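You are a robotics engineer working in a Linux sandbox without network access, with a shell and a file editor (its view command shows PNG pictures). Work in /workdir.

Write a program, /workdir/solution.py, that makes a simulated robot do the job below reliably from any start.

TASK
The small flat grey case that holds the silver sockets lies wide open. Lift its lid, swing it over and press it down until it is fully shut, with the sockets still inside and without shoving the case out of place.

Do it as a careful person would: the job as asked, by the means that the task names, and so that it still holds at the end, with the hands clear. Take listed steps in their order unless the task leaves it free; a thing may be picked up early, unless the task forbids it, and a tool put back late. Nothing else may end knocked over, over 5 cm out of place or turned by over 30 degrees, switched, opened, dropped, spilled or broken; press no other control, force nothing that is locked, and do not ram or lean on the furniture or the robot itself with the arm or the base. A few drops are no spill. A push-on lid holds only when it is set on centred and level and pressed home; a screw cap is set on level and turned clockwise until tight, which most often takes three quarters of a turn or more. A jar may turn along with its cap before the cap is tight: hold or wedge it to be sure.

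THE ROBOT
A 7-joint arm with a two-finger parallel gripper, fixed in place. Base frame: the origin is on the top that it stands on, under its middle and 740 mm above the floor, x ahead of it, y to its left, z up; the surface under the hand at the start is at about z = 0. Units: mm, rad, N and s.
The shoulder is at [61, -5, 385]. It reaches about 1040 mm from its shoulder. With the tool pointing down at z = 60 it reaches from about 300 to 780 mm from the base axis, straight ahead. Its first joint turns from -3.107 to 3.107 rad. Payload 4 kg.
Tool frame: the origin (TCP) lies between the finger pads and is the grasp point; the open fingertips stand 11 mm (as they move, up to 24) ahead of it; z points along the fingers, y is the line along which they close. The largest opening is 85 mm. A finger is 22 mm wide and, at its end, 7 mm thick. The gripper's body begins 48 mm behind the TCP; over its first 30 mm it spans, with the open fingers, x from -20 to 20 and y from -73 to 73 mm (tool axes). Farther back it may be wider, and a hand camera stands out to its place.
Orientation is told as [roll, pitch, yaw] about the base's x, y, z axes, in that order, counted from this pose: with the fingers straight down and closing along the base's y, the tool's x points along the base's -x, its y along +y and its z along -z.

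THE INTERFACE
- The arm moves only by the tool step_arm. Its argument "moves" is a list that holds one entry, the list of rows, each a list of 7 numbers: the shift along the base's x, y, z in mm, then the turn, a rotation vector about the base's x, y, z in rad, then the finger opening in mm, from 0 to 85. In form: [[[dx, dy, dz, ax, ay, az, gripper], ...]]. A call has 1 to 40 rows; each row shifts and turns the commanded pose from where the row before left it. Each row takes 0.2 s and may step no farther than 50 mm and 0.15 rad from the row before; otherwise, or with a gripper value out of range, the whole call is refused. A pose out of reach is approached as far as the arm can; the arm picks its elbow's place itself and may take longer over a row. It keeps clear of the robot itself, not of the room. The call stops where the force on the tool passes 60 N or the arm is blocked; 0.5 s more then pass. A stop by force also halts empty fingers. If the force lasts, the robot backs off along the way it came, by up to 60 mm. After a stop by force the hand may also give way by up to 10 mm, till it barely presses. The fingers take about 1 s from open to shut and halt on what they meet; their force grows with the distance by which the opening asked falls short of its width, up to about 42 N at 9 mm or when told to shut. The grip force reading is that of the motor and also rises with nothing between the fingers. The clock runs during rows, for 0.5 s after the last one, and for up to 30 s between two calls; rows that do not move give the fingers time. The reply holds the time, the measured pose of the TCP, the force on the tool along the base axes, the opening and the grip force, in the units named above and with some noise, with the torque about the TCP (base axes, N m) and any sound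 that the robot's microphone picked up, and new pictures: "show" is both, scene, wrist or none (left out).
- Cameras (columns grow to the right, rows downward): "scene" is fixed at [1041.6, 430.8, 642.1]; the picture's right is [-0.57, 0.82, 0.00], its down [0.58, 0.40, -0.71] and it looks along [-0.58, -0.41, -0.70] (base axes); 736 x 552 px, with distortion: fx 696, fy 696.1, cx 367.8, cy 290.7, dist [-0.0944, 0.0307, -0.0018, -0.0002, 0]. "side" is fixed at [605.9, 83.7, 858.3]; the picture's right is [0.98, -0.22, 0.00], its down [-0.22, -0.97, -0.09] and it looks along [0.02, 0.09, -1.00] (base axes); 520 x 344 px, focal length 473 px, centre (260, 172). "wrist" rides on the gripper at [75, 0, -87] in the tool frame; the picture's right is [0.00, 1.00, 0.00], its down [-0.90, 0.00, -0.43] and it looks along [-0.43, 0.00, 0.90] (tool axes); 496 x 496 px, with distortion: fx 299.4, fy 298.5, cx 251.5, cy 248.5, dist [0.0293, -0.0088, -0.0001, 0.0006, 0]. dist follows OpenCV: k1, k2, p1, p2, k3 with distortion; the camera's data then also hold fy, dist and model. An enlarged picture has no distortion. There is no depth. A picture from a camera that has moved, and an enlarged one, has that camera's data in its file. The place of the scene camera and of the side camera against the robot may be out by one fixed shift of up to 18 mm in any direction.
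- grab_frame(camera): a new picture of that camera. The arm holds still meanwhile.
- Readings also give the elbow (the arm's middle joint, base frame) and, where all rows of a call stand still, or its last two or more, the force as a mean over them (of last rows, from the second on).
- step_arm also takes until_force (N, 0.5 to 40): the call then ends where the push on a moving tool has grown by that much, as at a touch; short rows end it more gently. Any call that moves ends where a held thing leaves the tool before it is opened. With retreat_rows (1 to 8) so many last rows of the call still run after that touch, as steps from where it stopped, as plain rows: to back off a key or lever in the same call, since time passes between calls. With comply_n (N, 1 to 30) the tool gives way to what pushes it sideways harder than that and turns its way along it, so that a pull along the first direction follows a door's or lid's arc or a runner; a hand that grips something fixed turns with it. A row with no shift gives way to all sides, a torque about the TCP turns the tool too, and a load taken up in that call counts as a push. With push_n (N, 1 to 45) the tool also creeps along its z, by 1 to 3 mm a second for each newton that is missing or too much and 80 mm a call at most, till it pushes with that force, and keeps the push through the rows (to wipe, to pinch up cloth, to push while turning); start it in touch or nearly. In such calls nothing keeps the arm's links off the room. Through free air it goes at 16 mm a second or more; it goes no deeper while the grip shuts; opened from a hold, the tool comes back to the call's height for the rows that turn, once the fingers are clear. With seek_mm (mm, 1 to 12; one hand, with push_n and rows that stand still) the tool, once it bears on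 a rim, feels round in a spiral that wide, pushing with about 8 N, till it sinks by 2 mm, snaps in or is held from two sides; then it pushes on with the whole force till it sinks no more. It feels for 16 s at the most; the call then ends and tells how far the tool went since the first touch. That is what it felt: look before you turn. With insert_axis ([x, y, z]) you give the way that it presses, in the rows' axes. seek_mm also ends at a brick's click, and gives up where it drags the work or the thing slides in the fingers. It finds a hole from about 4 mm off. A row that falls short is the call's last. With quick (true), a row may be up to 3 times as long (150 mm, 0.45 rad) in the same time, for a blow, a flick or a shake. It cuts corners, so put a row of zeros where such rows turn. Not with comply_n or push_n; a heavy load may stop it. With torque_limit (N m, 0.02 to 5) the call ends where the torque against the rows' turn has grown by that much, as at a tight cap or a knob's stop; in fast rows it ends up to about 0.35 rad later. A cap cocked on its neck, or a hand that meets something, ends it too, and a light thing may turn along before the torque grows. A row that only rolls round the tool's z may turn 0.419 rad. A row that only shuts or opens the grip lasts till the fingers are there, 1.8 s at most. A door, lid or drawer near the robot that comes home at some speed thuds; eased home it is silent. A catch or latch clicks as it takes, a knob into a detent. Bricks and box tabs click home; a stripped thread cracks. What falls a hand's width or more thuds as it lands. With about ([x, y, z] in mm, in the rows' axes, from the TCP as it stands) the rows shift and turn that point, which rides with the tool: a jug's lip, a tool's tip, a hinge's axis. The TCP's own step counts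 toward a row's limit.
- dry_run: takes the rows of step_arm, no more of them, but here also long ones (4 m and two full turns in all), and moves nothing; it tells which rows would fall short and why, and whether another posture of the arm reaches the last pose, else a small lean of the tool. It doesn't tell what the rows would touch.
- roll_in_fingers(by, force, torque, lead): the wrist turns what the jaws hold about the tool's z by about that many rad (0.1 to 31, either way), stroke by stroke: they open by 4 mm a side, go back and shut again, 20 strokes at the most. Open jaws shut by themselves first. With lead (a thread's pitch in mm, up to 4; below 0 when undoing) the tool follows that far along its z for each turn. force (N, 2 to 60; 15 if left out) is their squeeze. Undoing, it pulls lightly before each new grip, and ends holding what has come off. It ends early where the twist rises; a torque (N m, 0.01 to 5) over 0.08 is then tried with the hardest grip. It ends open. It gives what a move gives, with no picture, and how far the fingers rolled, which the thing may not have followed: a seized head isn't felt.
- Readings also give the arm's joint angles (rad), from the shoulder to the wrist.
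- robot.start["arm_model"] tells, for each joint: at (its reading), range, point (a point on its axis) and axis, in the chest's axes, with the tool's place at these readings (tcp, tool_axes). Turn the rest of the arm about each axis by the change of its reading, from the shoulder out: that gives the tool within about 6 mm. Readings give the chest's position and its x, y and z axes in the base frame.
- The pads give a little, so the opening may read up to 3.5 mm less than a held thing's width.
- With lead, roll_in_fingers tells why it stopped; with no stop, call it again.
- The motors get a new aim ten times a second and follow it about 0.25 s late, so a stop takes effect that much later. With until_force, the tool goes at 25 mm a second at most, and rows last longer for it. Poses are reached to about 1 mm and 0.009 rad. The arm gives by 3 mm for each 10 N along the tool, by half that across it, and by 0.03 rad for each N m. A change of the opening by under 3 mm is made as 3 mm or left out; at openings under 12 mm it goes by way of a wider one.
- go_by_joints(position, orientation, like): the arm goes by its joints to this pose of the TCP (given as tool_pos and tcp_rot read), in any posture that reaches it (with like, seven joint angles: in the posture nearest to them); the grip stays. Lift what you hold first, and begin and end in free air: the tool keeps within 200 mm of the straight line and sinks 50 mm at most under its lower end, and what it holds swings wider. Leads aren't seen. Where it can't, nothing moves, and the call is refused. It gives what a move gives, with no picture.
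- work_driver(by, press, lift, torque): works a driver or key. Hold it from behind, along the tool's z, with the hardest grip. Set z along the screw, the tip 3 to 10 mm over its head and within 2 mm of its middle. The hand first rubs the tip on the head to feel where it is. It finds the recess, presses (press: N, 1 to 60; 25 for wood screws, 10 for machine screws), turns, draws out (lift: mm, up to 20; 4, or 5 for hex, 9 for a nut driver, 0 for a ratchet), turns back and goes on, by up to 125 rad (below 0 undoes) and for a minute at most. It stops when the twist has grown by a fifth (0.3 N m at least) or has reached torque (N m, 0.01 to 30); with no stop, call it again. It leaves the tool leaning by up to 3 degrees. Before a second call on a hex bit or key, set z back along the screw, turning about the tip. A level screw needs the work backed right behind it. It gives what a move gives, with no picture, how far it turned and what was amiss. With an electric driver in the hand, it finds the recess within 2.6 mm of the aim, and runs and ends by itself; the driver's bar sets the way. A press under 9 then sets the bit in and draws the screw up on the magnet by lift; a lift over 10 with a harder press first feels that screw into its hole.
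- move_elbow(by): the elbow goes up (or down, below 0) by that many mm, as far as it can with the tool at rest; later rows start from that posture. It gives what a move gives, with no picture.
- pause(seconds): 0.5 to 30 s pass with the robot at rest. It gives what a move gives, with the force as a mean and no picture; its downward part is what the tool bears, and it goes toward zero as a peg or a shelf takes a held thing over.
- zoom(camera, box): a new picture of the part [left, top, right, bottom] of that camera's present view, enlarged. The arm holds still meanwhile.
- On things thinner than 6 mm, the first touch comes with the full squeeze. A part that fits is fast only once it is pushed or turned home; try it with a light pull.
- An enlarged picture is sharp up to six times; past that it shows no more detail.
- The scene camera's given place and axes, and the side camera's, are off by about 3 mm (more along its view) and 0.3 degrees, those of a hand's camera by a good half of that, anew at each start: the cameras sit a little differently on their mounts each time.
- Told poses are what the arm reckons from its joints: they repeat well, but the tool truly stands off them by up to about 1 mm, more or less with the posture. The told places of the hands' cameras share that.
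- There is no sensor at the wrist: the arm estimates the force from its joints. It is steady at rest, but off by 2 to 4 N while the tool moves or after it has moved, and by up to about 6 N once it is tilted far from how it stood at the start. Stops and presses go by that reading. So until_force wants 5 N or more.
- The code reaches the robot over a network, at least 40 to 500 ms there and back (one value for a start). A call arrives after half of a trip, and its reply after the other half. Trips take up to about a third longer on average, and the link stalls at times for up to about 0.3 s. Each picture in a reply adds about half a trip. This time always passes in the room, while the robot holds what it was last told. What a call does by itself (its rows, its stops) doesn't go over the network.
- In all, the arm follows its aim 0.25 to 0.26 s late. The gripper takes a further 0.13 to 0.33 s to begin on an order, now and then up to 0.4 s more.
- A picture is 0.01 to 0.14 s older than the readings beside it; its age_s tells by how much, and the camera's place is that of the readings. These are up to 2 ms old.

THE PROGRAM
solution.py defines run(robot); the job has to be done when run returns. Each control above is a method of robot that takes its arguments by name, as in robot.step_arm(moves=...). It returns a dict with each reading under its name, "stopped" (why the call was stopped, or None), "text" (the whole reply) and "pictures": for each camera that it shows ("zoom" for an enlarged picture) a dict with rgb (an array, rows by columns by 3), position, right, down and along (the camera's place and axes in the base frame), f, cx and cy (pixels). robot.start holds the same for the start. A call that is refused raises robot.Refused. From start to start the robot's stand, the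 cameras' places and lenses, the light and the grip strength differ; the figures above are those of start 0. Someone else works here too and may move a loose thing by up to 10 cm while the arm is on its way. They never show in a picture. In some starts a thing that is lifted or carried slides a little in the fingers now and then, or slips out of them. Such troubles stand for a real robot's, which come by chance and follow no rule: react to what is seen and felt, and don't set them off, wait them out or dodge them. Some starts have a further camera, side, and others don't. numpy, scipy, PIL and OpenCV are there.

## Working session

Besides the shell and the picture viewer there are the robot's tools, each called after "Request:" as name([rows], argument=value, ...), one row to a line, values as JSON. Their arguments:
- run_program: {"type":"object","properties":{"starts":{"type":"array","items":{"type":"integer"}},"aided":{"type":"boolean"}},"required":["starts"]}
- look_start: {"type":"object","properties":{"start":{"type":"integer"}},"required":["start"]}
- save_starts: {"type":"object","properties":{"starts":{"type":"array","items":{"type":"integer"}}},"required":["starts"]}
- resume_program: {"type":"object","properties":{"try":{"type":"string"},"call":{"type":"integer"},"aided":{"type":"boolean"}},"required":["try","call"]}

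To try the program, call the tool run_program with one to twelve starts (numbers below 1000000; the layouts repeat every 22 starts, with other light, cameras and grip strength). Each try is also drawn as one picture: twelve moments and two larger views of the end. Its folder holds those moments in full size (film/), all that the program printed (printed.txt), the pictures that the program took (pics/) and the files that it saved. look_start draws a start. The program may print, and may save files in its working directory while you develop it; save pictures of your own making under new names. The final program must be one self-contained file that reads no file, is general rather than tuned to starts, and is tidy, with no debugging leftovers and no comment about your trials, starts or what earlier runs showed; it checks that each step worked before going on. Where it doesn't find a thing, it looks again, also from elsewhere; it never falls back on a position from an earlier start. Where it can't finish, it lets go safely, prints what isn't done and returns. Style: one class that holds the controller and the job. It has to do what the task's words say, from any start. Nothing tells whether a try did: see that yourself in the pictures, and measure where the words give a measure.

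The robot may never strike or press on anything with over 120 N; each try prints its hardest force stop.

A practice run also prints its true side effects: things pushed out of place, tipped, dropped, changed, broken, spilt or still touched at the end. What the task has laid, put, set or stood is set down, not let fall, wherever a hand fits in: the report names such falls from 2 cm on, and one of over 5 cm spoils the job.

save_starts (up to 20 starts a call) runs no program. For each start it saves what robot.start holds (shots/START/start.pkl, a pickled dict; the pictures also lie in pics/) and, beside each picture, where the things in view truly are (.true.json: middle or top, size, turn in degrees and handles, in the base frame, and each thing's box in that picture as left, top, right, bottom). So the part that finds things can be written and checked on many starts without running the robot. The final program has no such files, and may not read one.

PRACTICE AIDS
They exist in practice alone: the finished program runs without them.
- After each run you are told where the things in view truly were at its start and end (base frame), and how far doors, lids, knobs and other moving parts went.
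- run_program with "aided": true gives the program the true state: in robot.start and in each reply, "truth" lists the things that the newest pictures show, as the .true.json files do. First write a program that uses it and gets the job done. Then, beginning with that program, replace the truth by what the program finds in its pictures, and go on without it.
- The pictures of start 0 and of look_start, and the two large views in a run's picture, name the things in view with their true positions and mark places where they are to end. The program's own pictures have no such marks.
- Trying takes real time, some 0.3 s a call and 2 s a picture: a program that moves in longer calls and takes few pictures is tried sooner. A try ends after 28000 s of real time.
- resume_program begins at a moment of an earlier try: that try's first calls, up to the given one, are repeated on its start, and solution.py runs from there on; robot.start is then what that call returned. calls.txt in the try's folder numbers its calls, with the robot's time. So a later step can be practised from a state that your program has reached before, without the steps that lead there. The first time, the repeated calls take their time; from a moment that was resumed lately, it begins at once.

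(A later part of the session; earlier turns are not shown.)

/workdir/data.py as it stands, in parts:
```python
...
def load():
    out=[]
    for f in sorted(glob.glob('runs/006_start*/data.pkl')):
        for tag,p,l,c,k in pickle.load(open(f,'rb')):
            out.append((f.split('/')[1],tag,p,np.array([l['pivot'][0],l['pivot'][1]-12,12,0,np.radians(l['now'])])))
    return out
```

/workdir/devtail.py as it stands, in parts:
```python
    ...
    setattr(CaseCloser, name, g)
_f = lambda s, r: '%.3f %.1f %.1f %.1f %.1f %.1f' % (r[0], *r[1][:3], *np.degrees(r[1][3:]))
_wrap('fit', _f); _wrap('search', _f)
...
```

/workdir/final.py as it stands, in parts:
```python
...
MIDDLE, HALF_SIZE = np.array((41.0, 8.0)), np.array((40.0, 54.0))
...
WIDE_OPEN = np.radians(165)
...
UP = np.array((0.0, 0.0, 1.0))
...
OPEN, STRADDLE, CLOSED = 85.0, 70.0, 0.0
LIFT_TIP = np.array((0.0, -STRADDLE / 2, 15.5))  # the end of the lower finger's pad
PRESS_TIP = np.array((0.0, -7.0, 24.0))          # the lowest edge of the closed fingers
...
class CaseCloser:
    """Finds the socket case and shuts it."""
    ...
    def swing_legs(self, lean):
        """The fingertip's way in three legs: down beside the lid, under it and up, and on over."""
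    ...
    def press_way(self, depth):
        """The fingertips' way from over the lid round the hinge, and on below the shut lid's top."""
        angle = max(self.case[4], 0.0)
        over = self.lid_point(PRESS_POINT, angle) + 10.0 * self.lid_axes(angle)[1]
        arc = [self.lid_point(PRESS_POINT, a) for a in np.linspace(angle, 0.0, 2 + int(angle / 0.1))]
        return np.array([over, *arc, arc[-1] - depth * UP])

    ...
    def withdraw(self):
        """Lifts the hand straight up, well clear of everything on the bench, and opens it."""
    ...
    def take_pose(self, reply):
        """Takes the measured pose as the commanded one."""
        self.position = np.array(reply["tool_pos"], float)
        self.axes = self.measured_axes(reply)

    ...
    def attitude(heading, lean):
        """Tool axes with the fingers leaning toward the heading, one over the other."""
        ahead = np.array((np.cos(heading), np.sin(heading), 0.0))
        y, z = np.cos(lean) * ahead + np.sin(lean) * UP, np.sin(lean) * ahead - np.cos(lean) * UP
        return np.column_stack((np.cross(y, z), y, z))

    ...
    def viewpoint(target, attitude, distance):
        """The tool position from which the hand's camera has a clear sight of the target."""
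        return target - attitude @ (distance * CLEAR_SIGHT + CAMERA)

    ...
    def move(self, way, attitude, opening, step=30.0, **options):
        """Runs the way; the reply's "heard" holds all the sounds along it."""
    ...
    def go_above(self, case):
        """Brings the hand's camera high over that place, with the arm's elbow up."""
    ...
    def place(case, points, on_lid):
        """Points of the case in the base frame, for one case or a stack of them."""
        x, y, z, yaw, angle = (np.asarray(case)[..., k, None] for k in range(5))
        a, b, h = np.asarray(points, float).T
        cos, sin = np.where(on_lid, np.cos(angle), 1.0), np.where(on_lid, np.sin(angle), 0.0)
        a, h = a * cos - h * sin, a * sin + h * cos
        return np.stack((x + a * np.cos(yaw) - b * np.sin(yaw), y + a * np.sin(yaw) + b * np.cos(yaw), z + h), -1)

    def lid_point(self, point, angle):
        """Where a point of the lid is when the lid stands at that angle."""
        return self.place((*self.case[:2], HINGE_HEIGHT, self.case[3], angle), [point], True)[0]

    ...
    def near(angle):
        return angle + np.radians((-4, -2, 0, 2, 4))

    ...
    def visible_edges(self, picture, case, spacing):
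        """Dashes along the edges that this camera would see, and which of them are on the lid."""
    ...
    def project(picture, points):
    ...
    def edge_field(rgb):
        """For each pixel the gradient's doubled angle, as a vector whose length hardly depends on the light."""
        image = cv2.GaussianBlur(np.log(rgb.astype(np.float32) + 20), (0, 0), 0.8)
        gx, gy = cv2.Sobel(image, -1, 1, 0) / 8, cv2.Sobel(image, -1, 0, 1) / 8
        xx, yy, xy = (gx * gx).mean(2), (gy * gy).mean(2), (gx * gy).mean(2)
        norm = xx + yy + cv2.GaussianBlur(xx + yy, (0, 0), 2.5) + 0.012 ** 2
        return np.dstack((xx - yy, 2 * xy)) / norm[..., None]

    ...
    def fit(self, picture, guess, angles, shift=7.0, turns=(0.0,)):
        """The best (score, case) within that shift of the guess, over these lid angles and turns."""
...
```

```bash
cd /workdir && for s in 17 19 22; do echo == $s; cut -c1-150 runs/009_start$s/dev.log; done; ls runs/009_start17/pics
```

```text
== 17
search places_to_look 0.369 707.3 144.0 9.7 0.2 164.8
search places_to_look 0.343 701.3 142.5 9.5 0.0 161.7
search places_to_look 0.407 707.5 147.7 10.1 0.7 -1.6
search locate 0.383 698.9 146.1 11.7 -0.2 -4.8
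choose_lean press_lid_home 52
move travel (20.1, [0.1, 0.3, 0.8], [-0.3, 0.0, 1.0], [0.51, 1.063, 0.243, 2.126, -0.215, -0.878, 1.3], '', None)
fit recheck 0.322 699.6 148.0 11.7 0.2 162.7
move withdraw (22.4, [-0.5, 0.1, 0.3], [-0.9, -0.3, -0.8], [0.546, 0.78, 0.304, 2.176, -0.195, -0.653, 1.36], '', None)
move withdraw (24.4, [-0.4, 0.2, 0.1], [-0.8, -0.4, -1.2], [0.548, 0.78, 0.304, 2.176, -0.197, -0.653, 1.36], '', None)
search locate 0.382 702.3 143.4 10.6 -0.3 160.9
choose_lean swing_lid_over 52
move travel (30.5, [-0.1, -0.1, -0.7], [-1.6, 0.9, -0.9], [0.684, 1.012, 0.297, 2.197, -0.309, -0.846, 1.239], '', None)
fit recheck 0.357 706.8 147.8 10.3 -1.0 164.8
move travel (33.9, [0.3, -0.1, -0.6], [-0.1, 0.3, 2.1], [0.684, 1.192, 0.276, 2.11, -0.333, -0.925, 1.194], '', None)
fit recheck 0.315 703.9 147.5 10.1 -0.9 164.1
move withdraw (36.5, [-0.2, -0.3, 0.0], [0.6, 0.8, -1.3], [0.735, 0.782, 0.367, 2.213, -0.321, -0.641, 1.326], '', None)
move withdraw (37.7, [0.2, 0.2, -1.0], [-0.1, 0.6, -1.3], [0.735, 0.785, 0.367, 2.213, -0.321, -0.642, 1.325], '', None)
search locate 0.381 702.5 143.1 10.1 -0.5 159.9
choose_lean swing_lid_over 52
move travel (43.8, [-0.5, -0.5, 0.0], [-1.1, 0.6, -0.3], [0.695, 1.005, 0.309, 2.197, -0.312, -0.831, 1.239], '', None)
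fit recheck 0.345 700.6 149.2 11.2 1.7 165.1
move travel (47.4, [-1.0, 0.4, -0.6], [-0.3, 0.4, 0.9], [0.695, 1.192, 0.279, 2.133, -0.337, -0.939, 1.183], '', None)
fit recheck 0.315 702.2 154.1 9.7 -0.9 162.4
move withdraw (49.9, [-1.2, -0.0, -0.6], [-0.5, 0.1, 2.6], [0.744, 0.778, 0.37, 2.236, -0.323, -0.653, 1.326], '', None)
move withdraw (51.2, [-0.8, -0.1, -0.5], [-0.6, 0.6, 2.2], [0.744, 0.778, 0.37, 2.236, -0.323, -0.651, 1.326], '', None)
search locate 0.383 702.3 142.8 9.9 -0.4 161.0
choose_lean swing_lid_over 52
move travel (57.3, [-0.4, 0.8, 0.5], [-1.6, 1.7, 0.4], [0.702, 1.011, 0.312, 2.194, -0.318, -0.831, 1.237], '', None)
fit recheck 0.355 706.0 148.2 10.6 -1.1 164.6
move travel (60.8, [0.1, 0.7, 0.1], [-0.1, -0.6, 1.6], [0.703, 1.19, 0.288, 2.107, -0.349, -0.908, 1.19], '', None)
fit recheck 0.307 702.9 148.3 10.5 -1.0 170.5
move withdraw (63.3, [-0.4, -0.0, 0.8], [-0.5, 0.3, 1.9], [0.754, 0.78, 0.38, 2.211, -0.339, -0.625, 1.333], '', None)
move withdraw (64.5, [-0.1, 0.1, 0.9], [-0.6, 0.1, 1.7], [0.756, 0.782, 0.38, 2.21, -0.339, -0.627, 1.333], '', None)
search locate 0.376 702.1 143.6 10.9 -0.3 160.8
choose_lean swing_lid_over 52
move travel (70.5, [-0.1, -0.6, -0.1], [0.6, 0.8, 1.9], [0.698, 1.011, 0.311, 2.196, -0.314, -0.833, 1.243], '', None)
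fit recheck 0.394 708.1 148.3 8.2 -0.5 162.8
move travel (73.9, [-0.7, 0.9, -1.1], [-1.1, -0.6, 0.9], [0.698, 1.187, 0.286, 2.107, -0.34, -0.904, 1.199], '', None)
fit recheck 0.307 703.1 152.7 9.5 -0.3 163.4
move withdraw (76.4, [-1.0, 0.6, -1.2], [-0.4, -1.3, 2.0], [0.749, 0.785, 0.38, 2.206, -0.326, -0.625, 1.333], '', None)
move withdraw (77.9, [-1.0, 0.6, -1.1], [-0.4, -0.9, 2.1], [0.742, 0.787, 0.374, 2.211, -0.321, -0.639, 1.325], '', None)
search locate 0.382 700.0 146.8 14.8 -1.9 149.7
choose_lean swing_lid_over 52
move travel (83.9, [0.1, 0.2, -0.2], [-0.3, -0.6, -0.3], [0.773, 0.976, 0.375, 2.183, -0.347, -0.749, 1.211], '', None)
fit recheck 0.353 705.5 148.0 10.5 -0.7 163.7
move travel (88.1, [-0.1, -0.4, -0.1], [-0.3, -0.3, 0.4], [0.738, 1.196, 0.318, 2.105, -0.372, -0.881, 1.154], '', None)
fit recheck 0.310 704.1 147.7 9.8 -0.9 170.6
move withdraw (90.6, [-0.0, -0.3, 1.0], [-0.9, 0.0, 0.2], [0.81, 0.794, 0.442, 2.204, -0.339, -0.599, 1.279], '', None)
move withdraw (91.9, [0.1, -0.3, 0.8], [-1.0, -0.2, 0.0], [0.81, 0.794, 0.442, 2.204, -0.339, -0.599, 1.279], '', None)
== 19
search places_to_look 0.414 721.8 152.1 14.0 0.6 164.1
search places_to_look 0.279 815.9 -170.6 13.2 91.6 104.2
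search places_to_look 0.369 708.8 157.3 9.4 0.1 167.3
search locate 0.393 700.3 146.7 13.0 0.2 -3.6
choose_lean press_lid_home 52
move travel (21.5, [-0.4, 0.3, 1.2], [2.9, 1.6, -1.6], [0.48, 1.052, 0.202, 2.119, -0.236, -0.869, 1.354], '', None)
fit recheck 0.422 708.5 149.4 11.4 -0.3 165.6
move withdraw (23.7, [-0.6, -0.4, 1.0], [2.0, 1.4, -1.5], [0.517, 0.771, 0.264, 2.169, -0.227, -0.648, 1.414], '', None)
move withdraw (25.7, [-0.5, -0.3, 0.9], [1.8, 1.2, -1.6], [0.518, 0.773, 0.264, 2.169, -0.229, -0.648, 1.414], '', None)
search locate 0.396 701.9 143.6 14.9 -0.4 161.4
choose_lean swing_lid_over 52
move travel (31.6, [0.6, 0.3, 0.3], [2.1, -1.0, -0.1], [0.703, 1.012, 0.314, 2.192, -0.318, -0.826, 1.234], '', None)
fit recheck 0.435 707.4 149.1 10.8 0.1 163.7
move travel (35.0, [0.1, 0.4, -1.0], [2.6, 0.4, -0.8], [0.698, 1.19, 0.29, 2.105, -0.34, -0.902, 1.187], '', None)
fit recheck 0.414 707.2 149.1 12.0 0.6 164.4
move travel (39.2, [0.4, -0.8, -1.2], [2.0, 1.5, -2.6], [0.634, 1.065, 0.328, 2.005, -0.255, -0.717, 1.25], '', None)
fit swing_lid_over 0.355 705.8 150.1 11.7 -0.8 122.9
move travel (44.1, [0.6, -1.0, -0.8], [1.6, 1.1, -2.0], [0.557, 1.089, 0.353, 1.733, -0.197, -0.489, 1.267], '', None)
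choose_lean press_lid_home 52
move travel (45.6, [0.6, -0.0, -0.6], [4.3, 2.0, -2.0], [0.545, 1.073, 0.305, 2.096, -0.162, -0.841, 1.232], '', None)
fit recheck 0.461 708.6 149.6 12.4 -0.4 3.9
move travel (47.8, [1.1, -0.5, -1.0], [2.4, 2.5, -1.8], [0.529, 1.192, 0.339, 1.679, -0.187, -0.534, 1.248], '', None)
move press_lid_home (52.2, [0.0, 0.0, 0.0], [3.2, 1.4, 1.3], [0.524, 1.225, 0.33, 1.655, -0.197, -0.55, 1.255], 'click', "stopped in row 18: the force
move press_lid_home (53.8, [-1.3, -0.7, -0.7], [3.9, 1.4, -1.5], [0.527, 1.168, 0.337, 1.686, -0.183, -0.524, 1.257], '', None)
move travel (55.5, [-1.0, -0.3, -0.0], [4.4, 1.1, -2.6], [0.552, 1.073, 0.312, 2.103, -0.162, -0.846, 1.227], '', None)
fit recheck 0.460 711.5 150.0 12.2 -0.2 -0.3
move withdraw (57.7, [-2.0, -0.7, -0.2], [4.2, 0.3, -3.9], [0.585, 0.794, 0.37, 2.155, -0.124, -0.628, 1.278], '', None)
move withdraw (59.6, [-1.8, -0.5, -0.2], [3.8, 1.7, -2.9], [0.586, 0.796, 0.372, 2.155, -0.124, -0.628, 1.278], '', None)
== 22
search places_to_look 0.364 761.4 159.3 15.9 0.4 164.3
search places_to_look 0.318 758.6 150.2 9.8 1.0 165.6
search places_to_look 0.363 761.1 148.0 1.0 0.5 13.6
search locate 0.402 752.7 149.3 13.1 -0.1 -3.7
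choose_lean press_lid_home 52
move travel (14.9, [-0.4, -0.3, 0.7], [-0.9, 0.1, -0.1], [0.401, 1.059, 0.157, 1.953, -0.241, -0.738, 1.443], '', None)
fit recheck 0.401 760.5 151.1 12.3 0.3 164.3
move withdraw (17.6, [-0.4, 0.4, 0.1], [-1.3, -0.3, 0.4], [0.442, 0.808, 0.216, 2.0, -0.246, -0.529, 1.485], '', None)
move withdraw (19.9, [0.0, -0.0, 0.5], [-0.7, -0.2, 0.3], [0.442, 0.808, 0.216, 1.998, -0.246, -0.531, 1.484], '', None)
search locate 0.400 752.7 149.0 13.6 -0.0 -4.0
choose_lean press_lid_home 52
move travel (26.9, [0.4, 0.2, 0.1], [-1.2, 0.3, 1.0], [0.407, 1.061, 0.162, 1.951, -0.248, -0.737, 1.44], '', None)
fit recheck 0.404 761.4 150.9 11.9 0.0 166.5
move withdraw (29.7, [-0.1, -0.2, 0.5], [0.2, -1.2, -0.4], [0.431, 0.806, 0.201, 1.998, -0.269, -0.534, 1.508], '', None)
move withdraw (31.9, [0.2, -0.2, 0.0], [-0.9, -0.7, -0.9], [0.431, 0.808, 0.201, 1.998, -0.271, -0.536, 1.508], '', None)
search locate 0.401 760.5 151.8 9.9 -0.1 158.5
choose_lean swing_lid_over 52
move travel (39.0, [0.1, 0.6, 0.5], [-0.1, 1.4, 1.1], [0.599, 1.0, 0.258, 2.016, -0.328, -0.691, 1.367], '', None)
fit recheck 0.425 760.5 150.8 11.8 0.0 164.4
move travel (43.0, [0.0, 0.4, 0.7], [0.3, 0.2, 0.4], [0.579, 1.171, 0.227, 1.957, -0.33, -0.799, 1.326], '', None)
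fit recheck 0.422 759.7 150.8 12.3 0.7 164.7
move travel (47.9, [-0.4, 0.0, 0.3], [-1.4, 1.0, 0.1], [0.534, 1.068, 0.26, 1.838, -0.286, -0.592, 1.382], '', None)
fit swing_lid_over 0.367 759.4 151.1 11.8 -0.6 121.5
move travel (53.3, [-0.3, -0.0, 0.2], [-1.8, -0.4, 2.0], [0.478, 1.124, 0.298, 1.541, -0.26, -0.354, 1.396], '', None)
choose_lean press_lid_home 52
move travel (55.3, [-0.2, 0.3, 0.1], [-0.8, 0.1, 0.5], [0.442, 1.07, 0.225, 1.934, -0.188, -0.716, 1.36], '', None)
fit recheck 0.444 761.7 151.1 12.4 -0.2 4.2
move travel (58.1, [-0.5, 0.1, -0.7], [-2.2, 0.4, 0.6], [0.44, 1.222, 0.264, 1.487, -0.258, -0.414, 1.407], '', None)
move press_lid_home (62.5, [1.7, 0.3, 8.4], [-5.1, -0.6, 10.3], [0.44, 1.262, 0.265, 1.463, -0.262, -0.436, 1.396], 'click', None)
move press_lid_home (64.3, [-0.5, 0.4, 0.3], [-1.4, -1.0, -0.9], [0.443, 1.22, 0.272, 1.482, -0.253, -0.4, 1.396], '', None)
move travel (66.1, [-0.8, 0.6, 0.7], [-0.7, 0.0, 1.4], [0.436, 1.066, 0.216, 1.934, -0.197, -0.71, 1.374], '', None)
fit recheck 0.443 763.7 150.9 12.2 -0.4 0.2
move withdraw (68.9, [-0.9, 0.2, 0.1], [-1.3, -0.6, -0.7], [0.471, 0.819, 0.271, 1.979, -0.183, -0.508, 1.408], '', None)
move withdraw (71.1, [-0.4, 0.1, 0.3], [-1.1, -0.3, -0.6], [0.471, 0.819, 0.271, 1.977, -0.183, -0.508, 1.408], '', None)
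000_scene.json
000_scene.png
000_side.json
000_side.png
000_wrist.json
000_wrist.png
001_scene.json
001_scene.png
002_wrist.json
002_wrist.png
003_side.json
003_side.png
006_wrist.json
006_wrist.png
009_wrist.json
009_wrist.png
014_wrist.json
014_wrist.png
018_wrist.json
018_wrist.png
020_wrist.json
020_wrist.png
025_wrist.json
025_wrist.png
029_wrist.json
029_wrist.png
032_wrist.json
032_wrist.png
037_wrist.json
037_wrist.png
040_wrist.json
040_wrist.png
043_wrist.json
043_wrist.png
048_wrist.json
048_wrist.png
051_wrist.json
051_wrist.png
054_wrist.json
054_wrist.png
059_wrist.json
059_wrist.png
062_wrist.json
062_wrist.png
065_wrist.json
065_wrist.png
```

View /workdir/runs/009_start17/film.png

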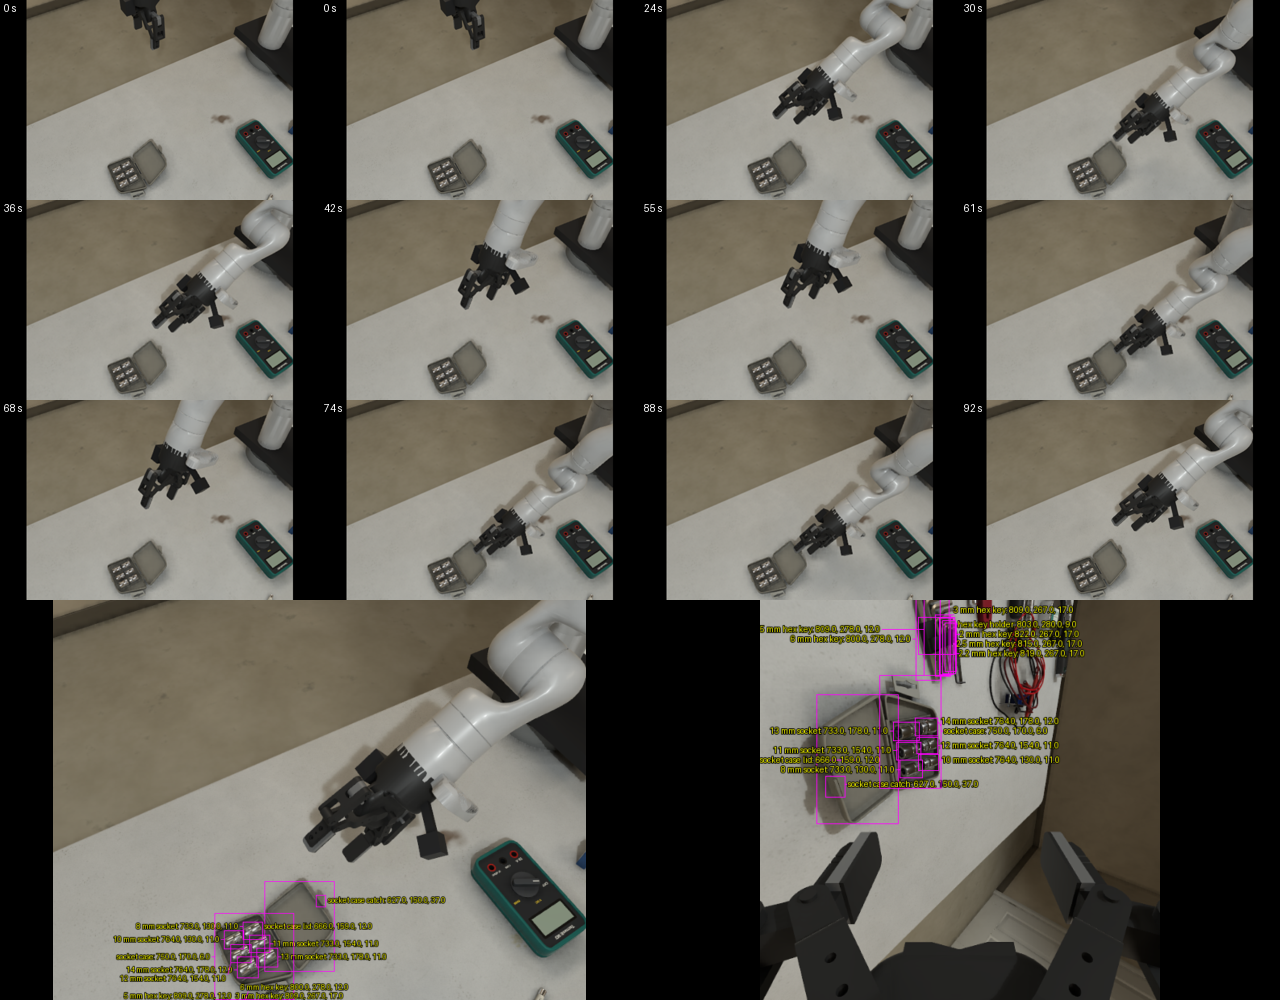

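```bash
cd /workdir && cat data.py mont.py; sed -n 1,400p vis2.py | grep -n "def " ; grep -n -A22 "def draw" vis2.py; cat runs/009_start17/pics/020_wrist.json; ls shots | wc -l; ls shots/0 shots/0/pics
```

```text
import pickle,glob,numpy as np
def load():
    out=[]
    for f in sorted(glob.glob('runs/006_start*/data.pkl')):
        for tag,p,l,c,k in pickle.load(open(f,'rb')):
            out.append((f.split('/')[1],tag,p,np.array([l['pivot'][0],l['pivot'][1]-12,12,0,np.radians(l['now'])])))
    return out
import sys,glob,cv2,numpy as np
def mont(files,out,w=372,cols=4,crop=None):
    ims=[]
    for f in files:
        im=cv2.imread(f)
        if crop: im=im[crop[1]:crop[3],crop[0]:crop[2]]
        im=cv2.resize(im,(w,int(w*im.shape[0]/im.shape[1])),interpolation=cv2.INTER_AREA if w<im.shape[1] else cv2.INTER_CUBIC)
        cv2.putText(im,f.split('/')[-1][:-4],(5,15),0,0.5,(0,255,255),1); ims.append(im)
    h=max(i.shape[0] for i in ims); ims=[np.pad(i,((0,h-i.shape[0]),(0,0),(0,0))) for i in ims]
    while len(ims)%cols: ims.append(ims[0]*0)
    cv2.imwrite(out,np.vstack([np.hstack(ims[k:k+cols]) for k in range(0,len(ims),cols)]))
if __name__=='__main__':
    mont(sorted(glob.glob(sys.argv[1])),sys.argv[2],int(sys.argv[3]),int(sys.argv[4]),eval(sys.argv[5]) if len(sys.argv)>5 else None)
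19:    def project(pic, pts):
32:    def place(pose, pts, on_lid):
40:    def ring(height, inset):
46:    def sample(line, spacing):
51:    def silhouette(self, pic, pose, solid, on_lid):
56:    def edges(self, pic, pose, spacing):
84:    def edge_field(rgb):
93:    def edge_code(step):
97:    def scorer(self, pic, field, pose, spacing=4.0):
101:        def score(poses):
106:    def polish(self, pic, field, pose):
117:    def fit(self, pic, guess, angles, shift=8.0, turn=0.0):
131:    def scan(self, pic, angle, count=4):
136:        def plan_view(level):
167:    def draw(self, pic, pose, zoom=2, size=None):
167:    def draw(self, pic, pose, zoom=2, size=None):
168-        pairs, on_lid = self.edges(pic, pose, 3.0)
169-        px = self.project(pic, self.place(pose, pairs[:, 0], on_lid))
170-        im = cv2.resize(np.ascontiguousarray(pic['rgb'][:, :, ::-1]), None, fx=zoom, fy=zoom, interpolation=cv2.INTER_CUBIC)
171-        for p, l in zip((px + .5) * zoom - .5, on_lid):
172-            cv2.circle(im, (int(round(p[0])), int(round(p[1]))), 1, (0, 0, 255) if l else (0, 255, 0), -1)
173-        if size:
174-            c = ((px.min(0) + px.max(0)) / 2 * zoom)
175-            im = cv2.getRectSubPix(im, size, (float(c[0]), float(c[1])))
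176-        return im
{"position": [543.8, 231.7, 100.3], "right": [0.6154, -0.0093, 0.7882], "down": [-0.3453, -0.9021, 0.2589], "along": [0.7086, -0.4315, -0.5583], "f": 299.4, "cx": 251.5, "cy": 248.5, "fy": 298.5, "dist": [0.0293, -0.0088, -0.0001, 0.0006, 0], "model": "radial", "age_s": 0.087}40
shots/0:
pics
start.pkl

shots/0/pics:
000_scene.json
000_scene.png
000_scene.true.json
000_side.json
000_side.png
000_side.true.json
000_wrist.json
000_wrist.png
000_wrist.true.json
```

```bash
cd /workdir && cat > dv.py <<'EOF'
import json, cv2, numpy as np, importlib, final
from final import *
class R: 
    start = {'tool_pos':[0,0,0],'tcp_rot':[0,0,0]}
def C(): return final.CaseCloser(R())
def loadpic(f):
    p = json.load(open(f[:-4]+'.json'))
    p['rgb'] = np.ascontiguousarray(cv2.imread(f)[:, :, ::-1])
    p['edges'] = final.CaseCloser.edge_field(p['rgb'])
    return p
def draw(c, pic, pose, zoom=2, size=None, dots=True):
    pairs, on_lid = c.visible_edges(pic, pose, 3.0)
    px = c.project(pic, c.place(pose, pairs[:, 0], on_lid))
    im = cv2.resize(np.ascontiguousarray(pic['rgb'][:, :, ::-1]), None, fx=zoom, fy=zoom, interpolation=cv2.INTER_CUBIC)
    if dots:
      for p, l in zip((px + .5) * zoom - .5, on_lid):
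        cv2.circle(im, (int(round(p[0])), int(round(p[1]))), 1, (0, 0, 255) if l else (0, 255, 0), -1)
    if size:
        cc = ((px.min(0) + px.max(0)) / 2 * zoom)
        im = cv2.getRectSubPix(im, size, (float(cc[0]), float(cc[1])))
    return im
def fmt(r): return '%.3f %.1f %.1f %.1f %.1f %.1f' % (r[0], *r[1][:3], *np.degrees(r[1][3:]))
EOF
python3 - <<'EOF'
from dv import *
c=C(); T=np.array([707,150,12,0,np.radians(165)])
ims=[]
for f in ['006','018','020']:
    p=loadpic(f'runs/009_start17/pics/{f}_wrist.png')
    r=c.fit(p,T,c.near(T[4])); print(fmt(r))
    z=3 if f=='006' else 2
    ims.append(np.vstack([draw(c,p,r[1],z,(520,520),False),draw(c,p,r[1],z,(520,520))]))
cv2.imwrite('o1/a.png',np.hstack(ims))
EOF
```

```text
0.374 702.3 143.0 10.5 -0.7 159.5
0.367 707.2 151.3 9.5 -0.4 162.1
0.307 701.9 148.0 11.4 -1.0 170.2
```

View /workdir/o1/a.png

```text
The path /workdir/o1/a.png does not exist. Please provide a valid path.
```

```bash
cd /workdir && ls -la o1 o2; rm -f o1 o2; mkdir -p o; python3 - <<'EOF'
from dv import *
c=C(); T=np.array([707,150,12,0,np.radians(165)])
ims=[]
for f in ['006','018','020']:
    p=loadpic(f'runs/009_start17/pics/{f}_wrist.png')
    r=c.fit(p,T,c.near(T[4])); print(fmt(r))
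    z=3 if f=='006' else 2
    ims.append(np.vstack([draw(c,p,r[1],z,(520,520),False),draw(c,p,r[1],z,(520,520))]))
cv2.imwrite('o/a.png',np.hstack(ims))
EOF
```

```text
-rw-r--r-- 1 agent agent 1020 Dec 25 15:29 o1
-rw-r--r-- 1 agent agent 1020 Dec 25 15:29 o2
0.374 702.3 143.0 10.5 -0.7 159.5
0.367 707.2 151.3 9.5 -0.4 162.1
0.307 701.9 148.0 11.4 -1.0 170.2
```

View /workdir/o/a.png

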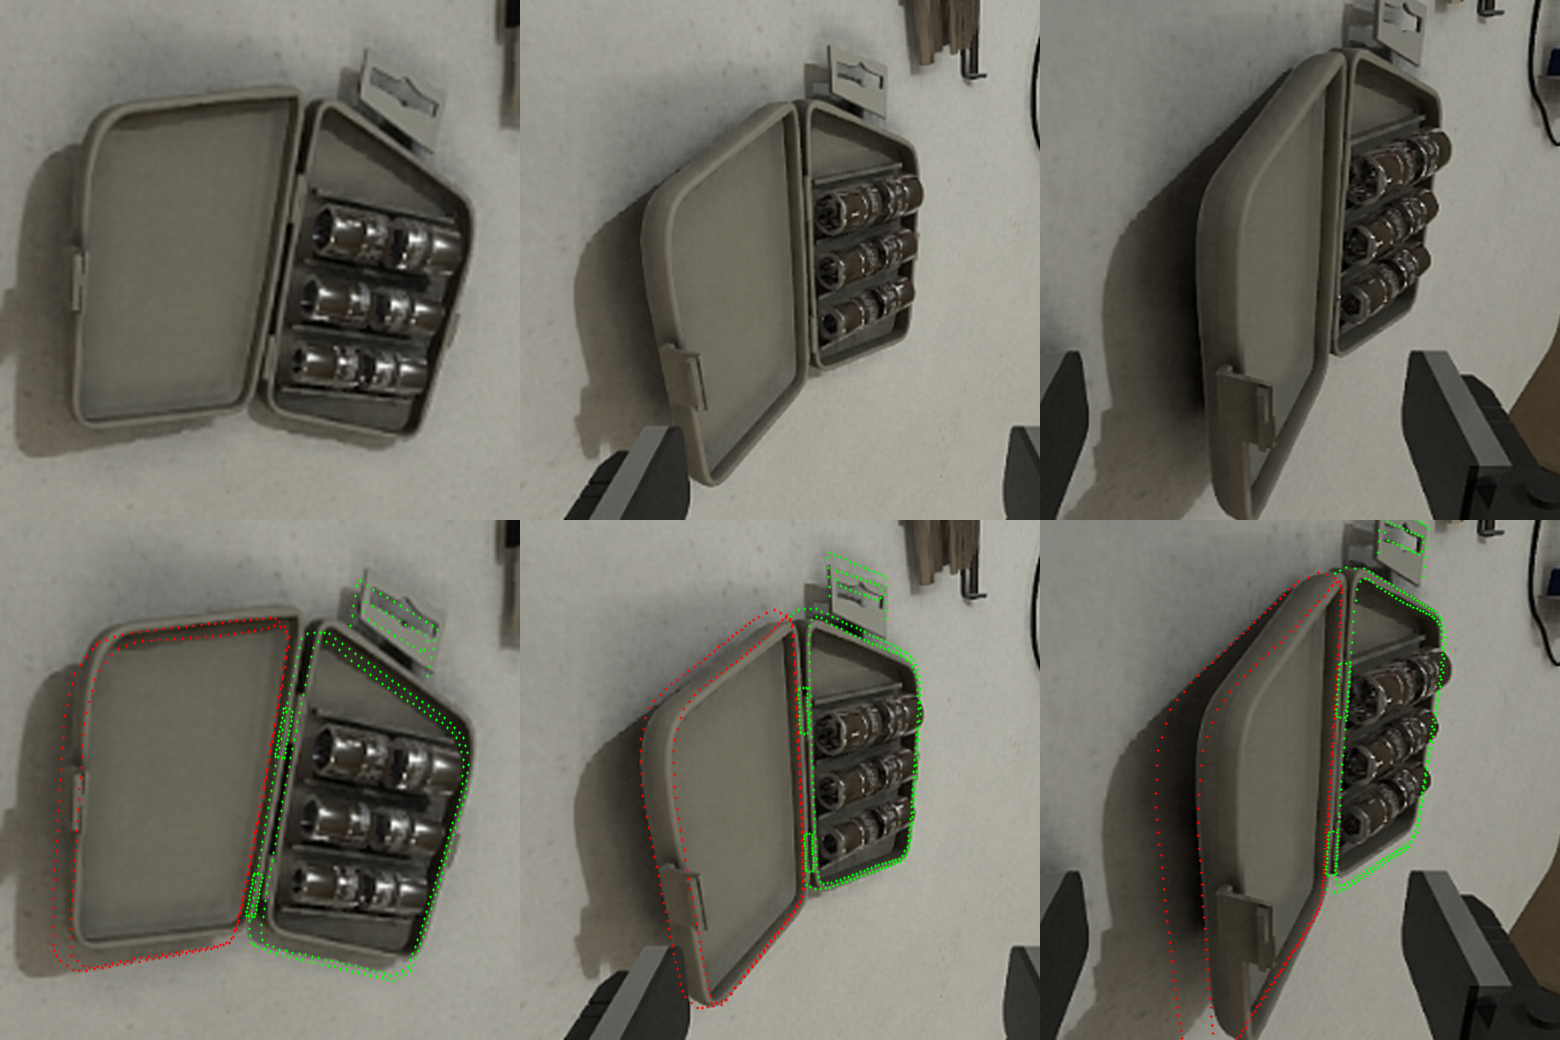

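```bash
cd /workdir && for d in runs/007* runs/009*; do echo $d $(ls $d/pics | grep wrist.png | tr '\n' ' '); done; cat runs/009_start18/calls.txt | cut -c1-100; python3 -c "
import data,numpy as np
for d,t,p,T in data.load(): print(d,t,np.round(T[:2]),round(np.degrees(T[4]),1),np.round(p['position']))" | head -14; python3 mont.py 'runs/009_start18/pics/0[0-9][0-9]_wrist.png' o/a.png 400 4
```

```text
runs/007_start14 000_wrist.png 002_wrist.png 006_wrist.png 010_wrist.png 013_wrist.png 016_wrist.png 021_wrist.png 028_wrist.png
runs/007_start15 000_wrist.png 002_wrist.png 006_wrist.png 009_wrist.png 012_wrist.png 014_wrist.png 019_wrist.png 025_wrist.png
runs/007_start16 000_wrist.png 002_wrist.png 006_wrist.png 010_wrist.png 013_wrist.png 015_wrist.png 020_wrist.png 027_wrist.png
runs/009_start17 000_wrist.png 002_wrist.png 006_wrist.png 009_wrist.png 014_wrist.png 018_wrist.png 020_wrist.png 025_wrist.png 029_wrist.png 032_wrist.png 037_wrist.png 040_wrist.png 043_wrist.png 048_wrist.png 051_wrist.png 054_wrist.png 059_wrist.png 062_wrist.png 065_wrist.png
runs/009_start18 000_wrist.png 002_wrist.png 006_wrist.png 009_wrist.png 012_wrist.png 014_wrist.png 019_wrist.png 025_wrist.png
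runs/009_start19 000_wrist.png 002_wrist.png 007_wrist.png 010_wrist.png 015_wrist.png 019_wrist.png 021_wrist.png 024_wrist.png 029_wrist.png 035_wrist.png
runs/009_start20 000_wrist.png 002_wrist.png 007_wrist.png 010_wrist.png 013_wrist.png 015_wrist.png 021_wrist.png 027_wrist.png
runs/009_start21 000_wrist.png 002_wrist.png 006_wrist.png 009_wrist.png 012_wrist.png 014_wrist.png 019_wrist.png 025_wrist.png
runs/009_start22 000_wrist.png 002_wrist.png 006_wrist.png 010_wrist.png 016_wrist.png 019_wrist.png 025_wrist.png 028_wrist.png 031_wrist.png 033_wrist.png 039_wrist.png 045_wrist.png
1 0.1 s grab_frame
2 1.7 s grab_frame
3 3.3 s grab_frame
4 7.6 s go_by_joints
5 7.7 s grab_frame
6 8.1 s dry_run
7 10.1 s step_arm
8 10.2 s grab_frame
9 13.6 s step_arm
10 13.6 s grab_frame
11 17.8 s step_arm
12 17.9 s grab_frame
13 22.6 s step_arm
14 22.7 s dry_run
15 24.1 s step_arm
16 24.1 s grab_frame
17 26.1 s step_arm
18 30.3 s step_arm
19 31.9 s step_arm
20 33.6 s step_arm
21 33.7 s grab_frame
22 35.7 s step_arm
23 37.7 s step_arm
006_start10 survey [657. 150.] 165.0 [516. 209. 316.]
006_start10 hover [657. 150.] 165.0 [502. 234. 168.]
006_start10 pre [657. 150.] 165.0 [502. 234. 108.]
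006_start10 mid [658. 151.] 124.3 [559. 234. 160.]
006_start10 rest [658. 151.] 4.2 [549. 198. 163.]
006_start10 shut [659. 151.] -0.0 [548. 197. 155.]
006_start10 shutside [659. 151.] -0.0 [577.  40. 136.]
006_start10 shutsurvey [659. 151.] -0.0 [514. 208. 308.]
006_start12 survey [757. 150.] 165.0 [616. 206. 316.]
006_start12 hover [757. 150.] 165.0 [602. 233. 167.]
006_start12 pre [757. 150.] 165.0 [601. 234. 106.]
006_start12 mid [758. 150.] 126.0 [658. 232. 159.]
006_start12 rest [758. 150.] 4.2 [649. 196. 162.]
006_start12 shut [759. 150.] -0.0 [647. 196. 154.]
```

View /workdir/o/a.png

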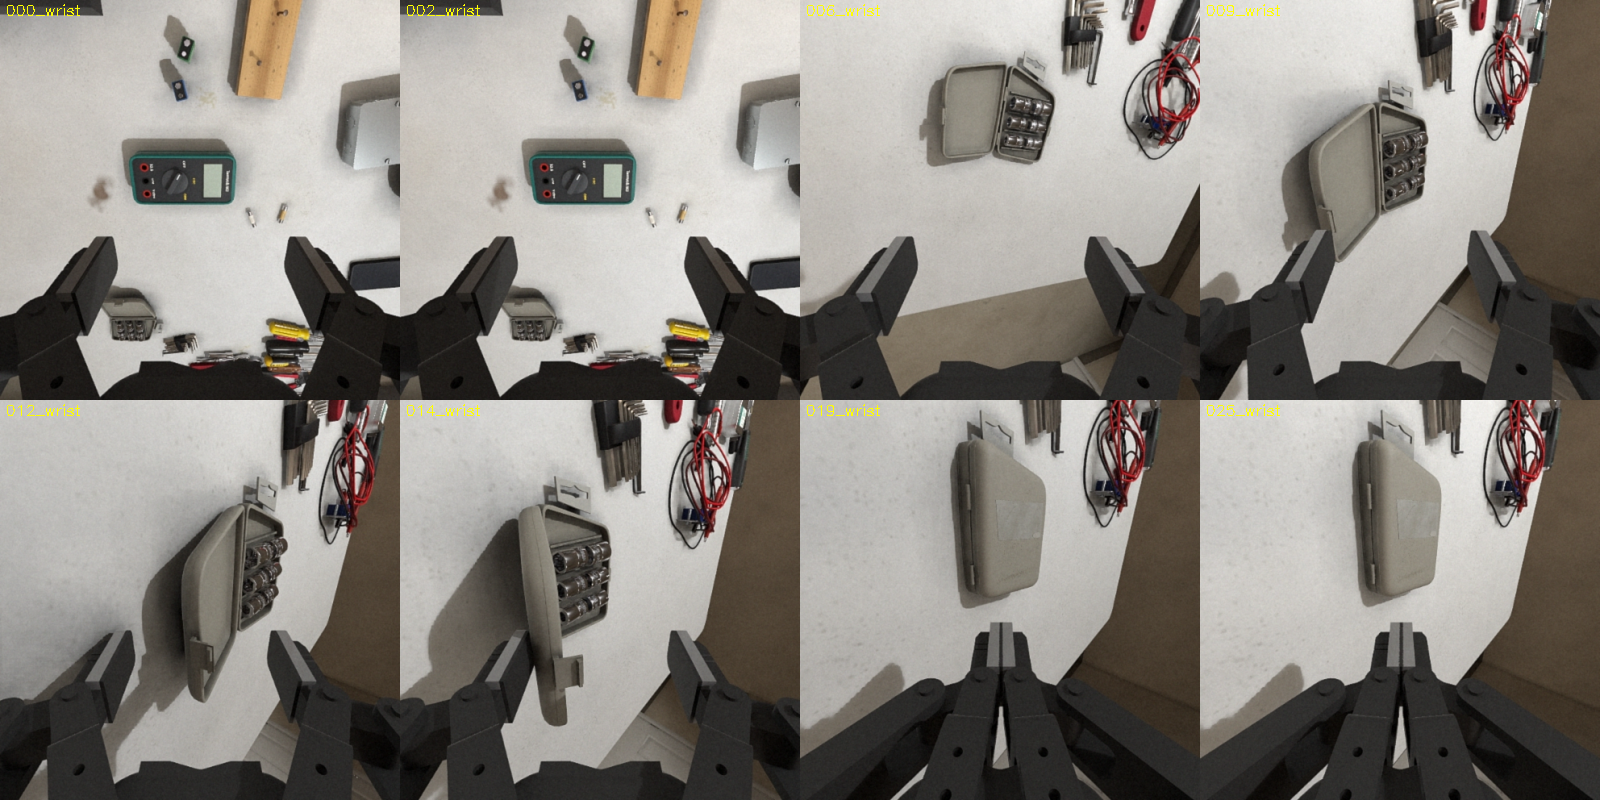

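```bash
cd /workdir && cat > collect.py <<'EOF'


def run(robot):
    import pickle
    c = CaseCloser(robot)
    out = []
    rnd = np.random.default_rng(int(robot.start['pictures']['scene']['rgb'].sum()) % 1000)
    def snap(tag, camera='wrist'):
        r = robot.grab_frame(camera=camera)
        t = {o['name']: o for o in r['truth']}
        if 'socket case lid' in t:
            l = t['socket case lid']; ax = np.array(l['axis'])
            yaw = np.arctan2(ax[0], -ax[1]); p = np.array(l['pivot'])
            T = np.array([p[0] + 12 * np.sin(yaw), p[1] - 12 * np.cos(yaw), 12, yaw, np.radians(l['now'])])
        else:
            T = out[-1][2]
        out.append((tag, dict(r['pictures'][camera]), T))
        return T.copy()
    l = [o for o in robot.start['truth'] if o['name'] == 'socket case lid'][0]
    T = np.array([l['pivot'][0], 150, 12, 0, WIDE_OPEN])
    c.go_above(T + (*rnd.normal(0, 8, 2), 0, 0, 0)); T = snap('survey')
    c.case = T.copy()
    att = c.attitude(0, 0.45)
    c.move([c.viewpoint(T[:3], att, 230.0)], att, OPEN); snap('close')
    lean = np.radians(52); att = c.attitude(0, lean)
    down, lift, swing = (leg - att @ LIFT_TIP for leg in c.swing_legs(lean))
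    c.move([down[0] + 25 * UP], att, STRADDLE); snap('hover85')
    c.move([down[0]], att, STRADDLE); snap('hover')
    c.move([down[1]], att, STRADDLE, step=12); snap('ready')
    c.move(lift, att, STRADDLE, step=6); snap('mid')
    c.move(swing, att, STRADDLE, step=6)
    c.case[4] = 0.07
    vp = c.viewpoint(c.lid_point((*MIDDLE, 0.0), 0.0), att, 215.0)
    c.move([vp], att, CLOSED); c.case = snap('ajar')
    way = c.press_way(9) - att @ PRESS_TIP
    c.move(way[:1], att, CLOSED, step=20)
    c.move(way[1:], att, CLOSED, step=1.5, until_force=15)
    c.move([c.position + 25.0 * UP], att, CLOSED, step=6)
    c.move([vp], att, CLOSED); snap('shut')
    c.withdraw()
    c.go_above(c.case); snap('shutsurvey')
    snap('shutscene', 'scene')
    pickle.dump(out, open('data.pkl', 'wb'))
EOF
cat final.py collect.py > solution.py
```

```text
(no output)
```

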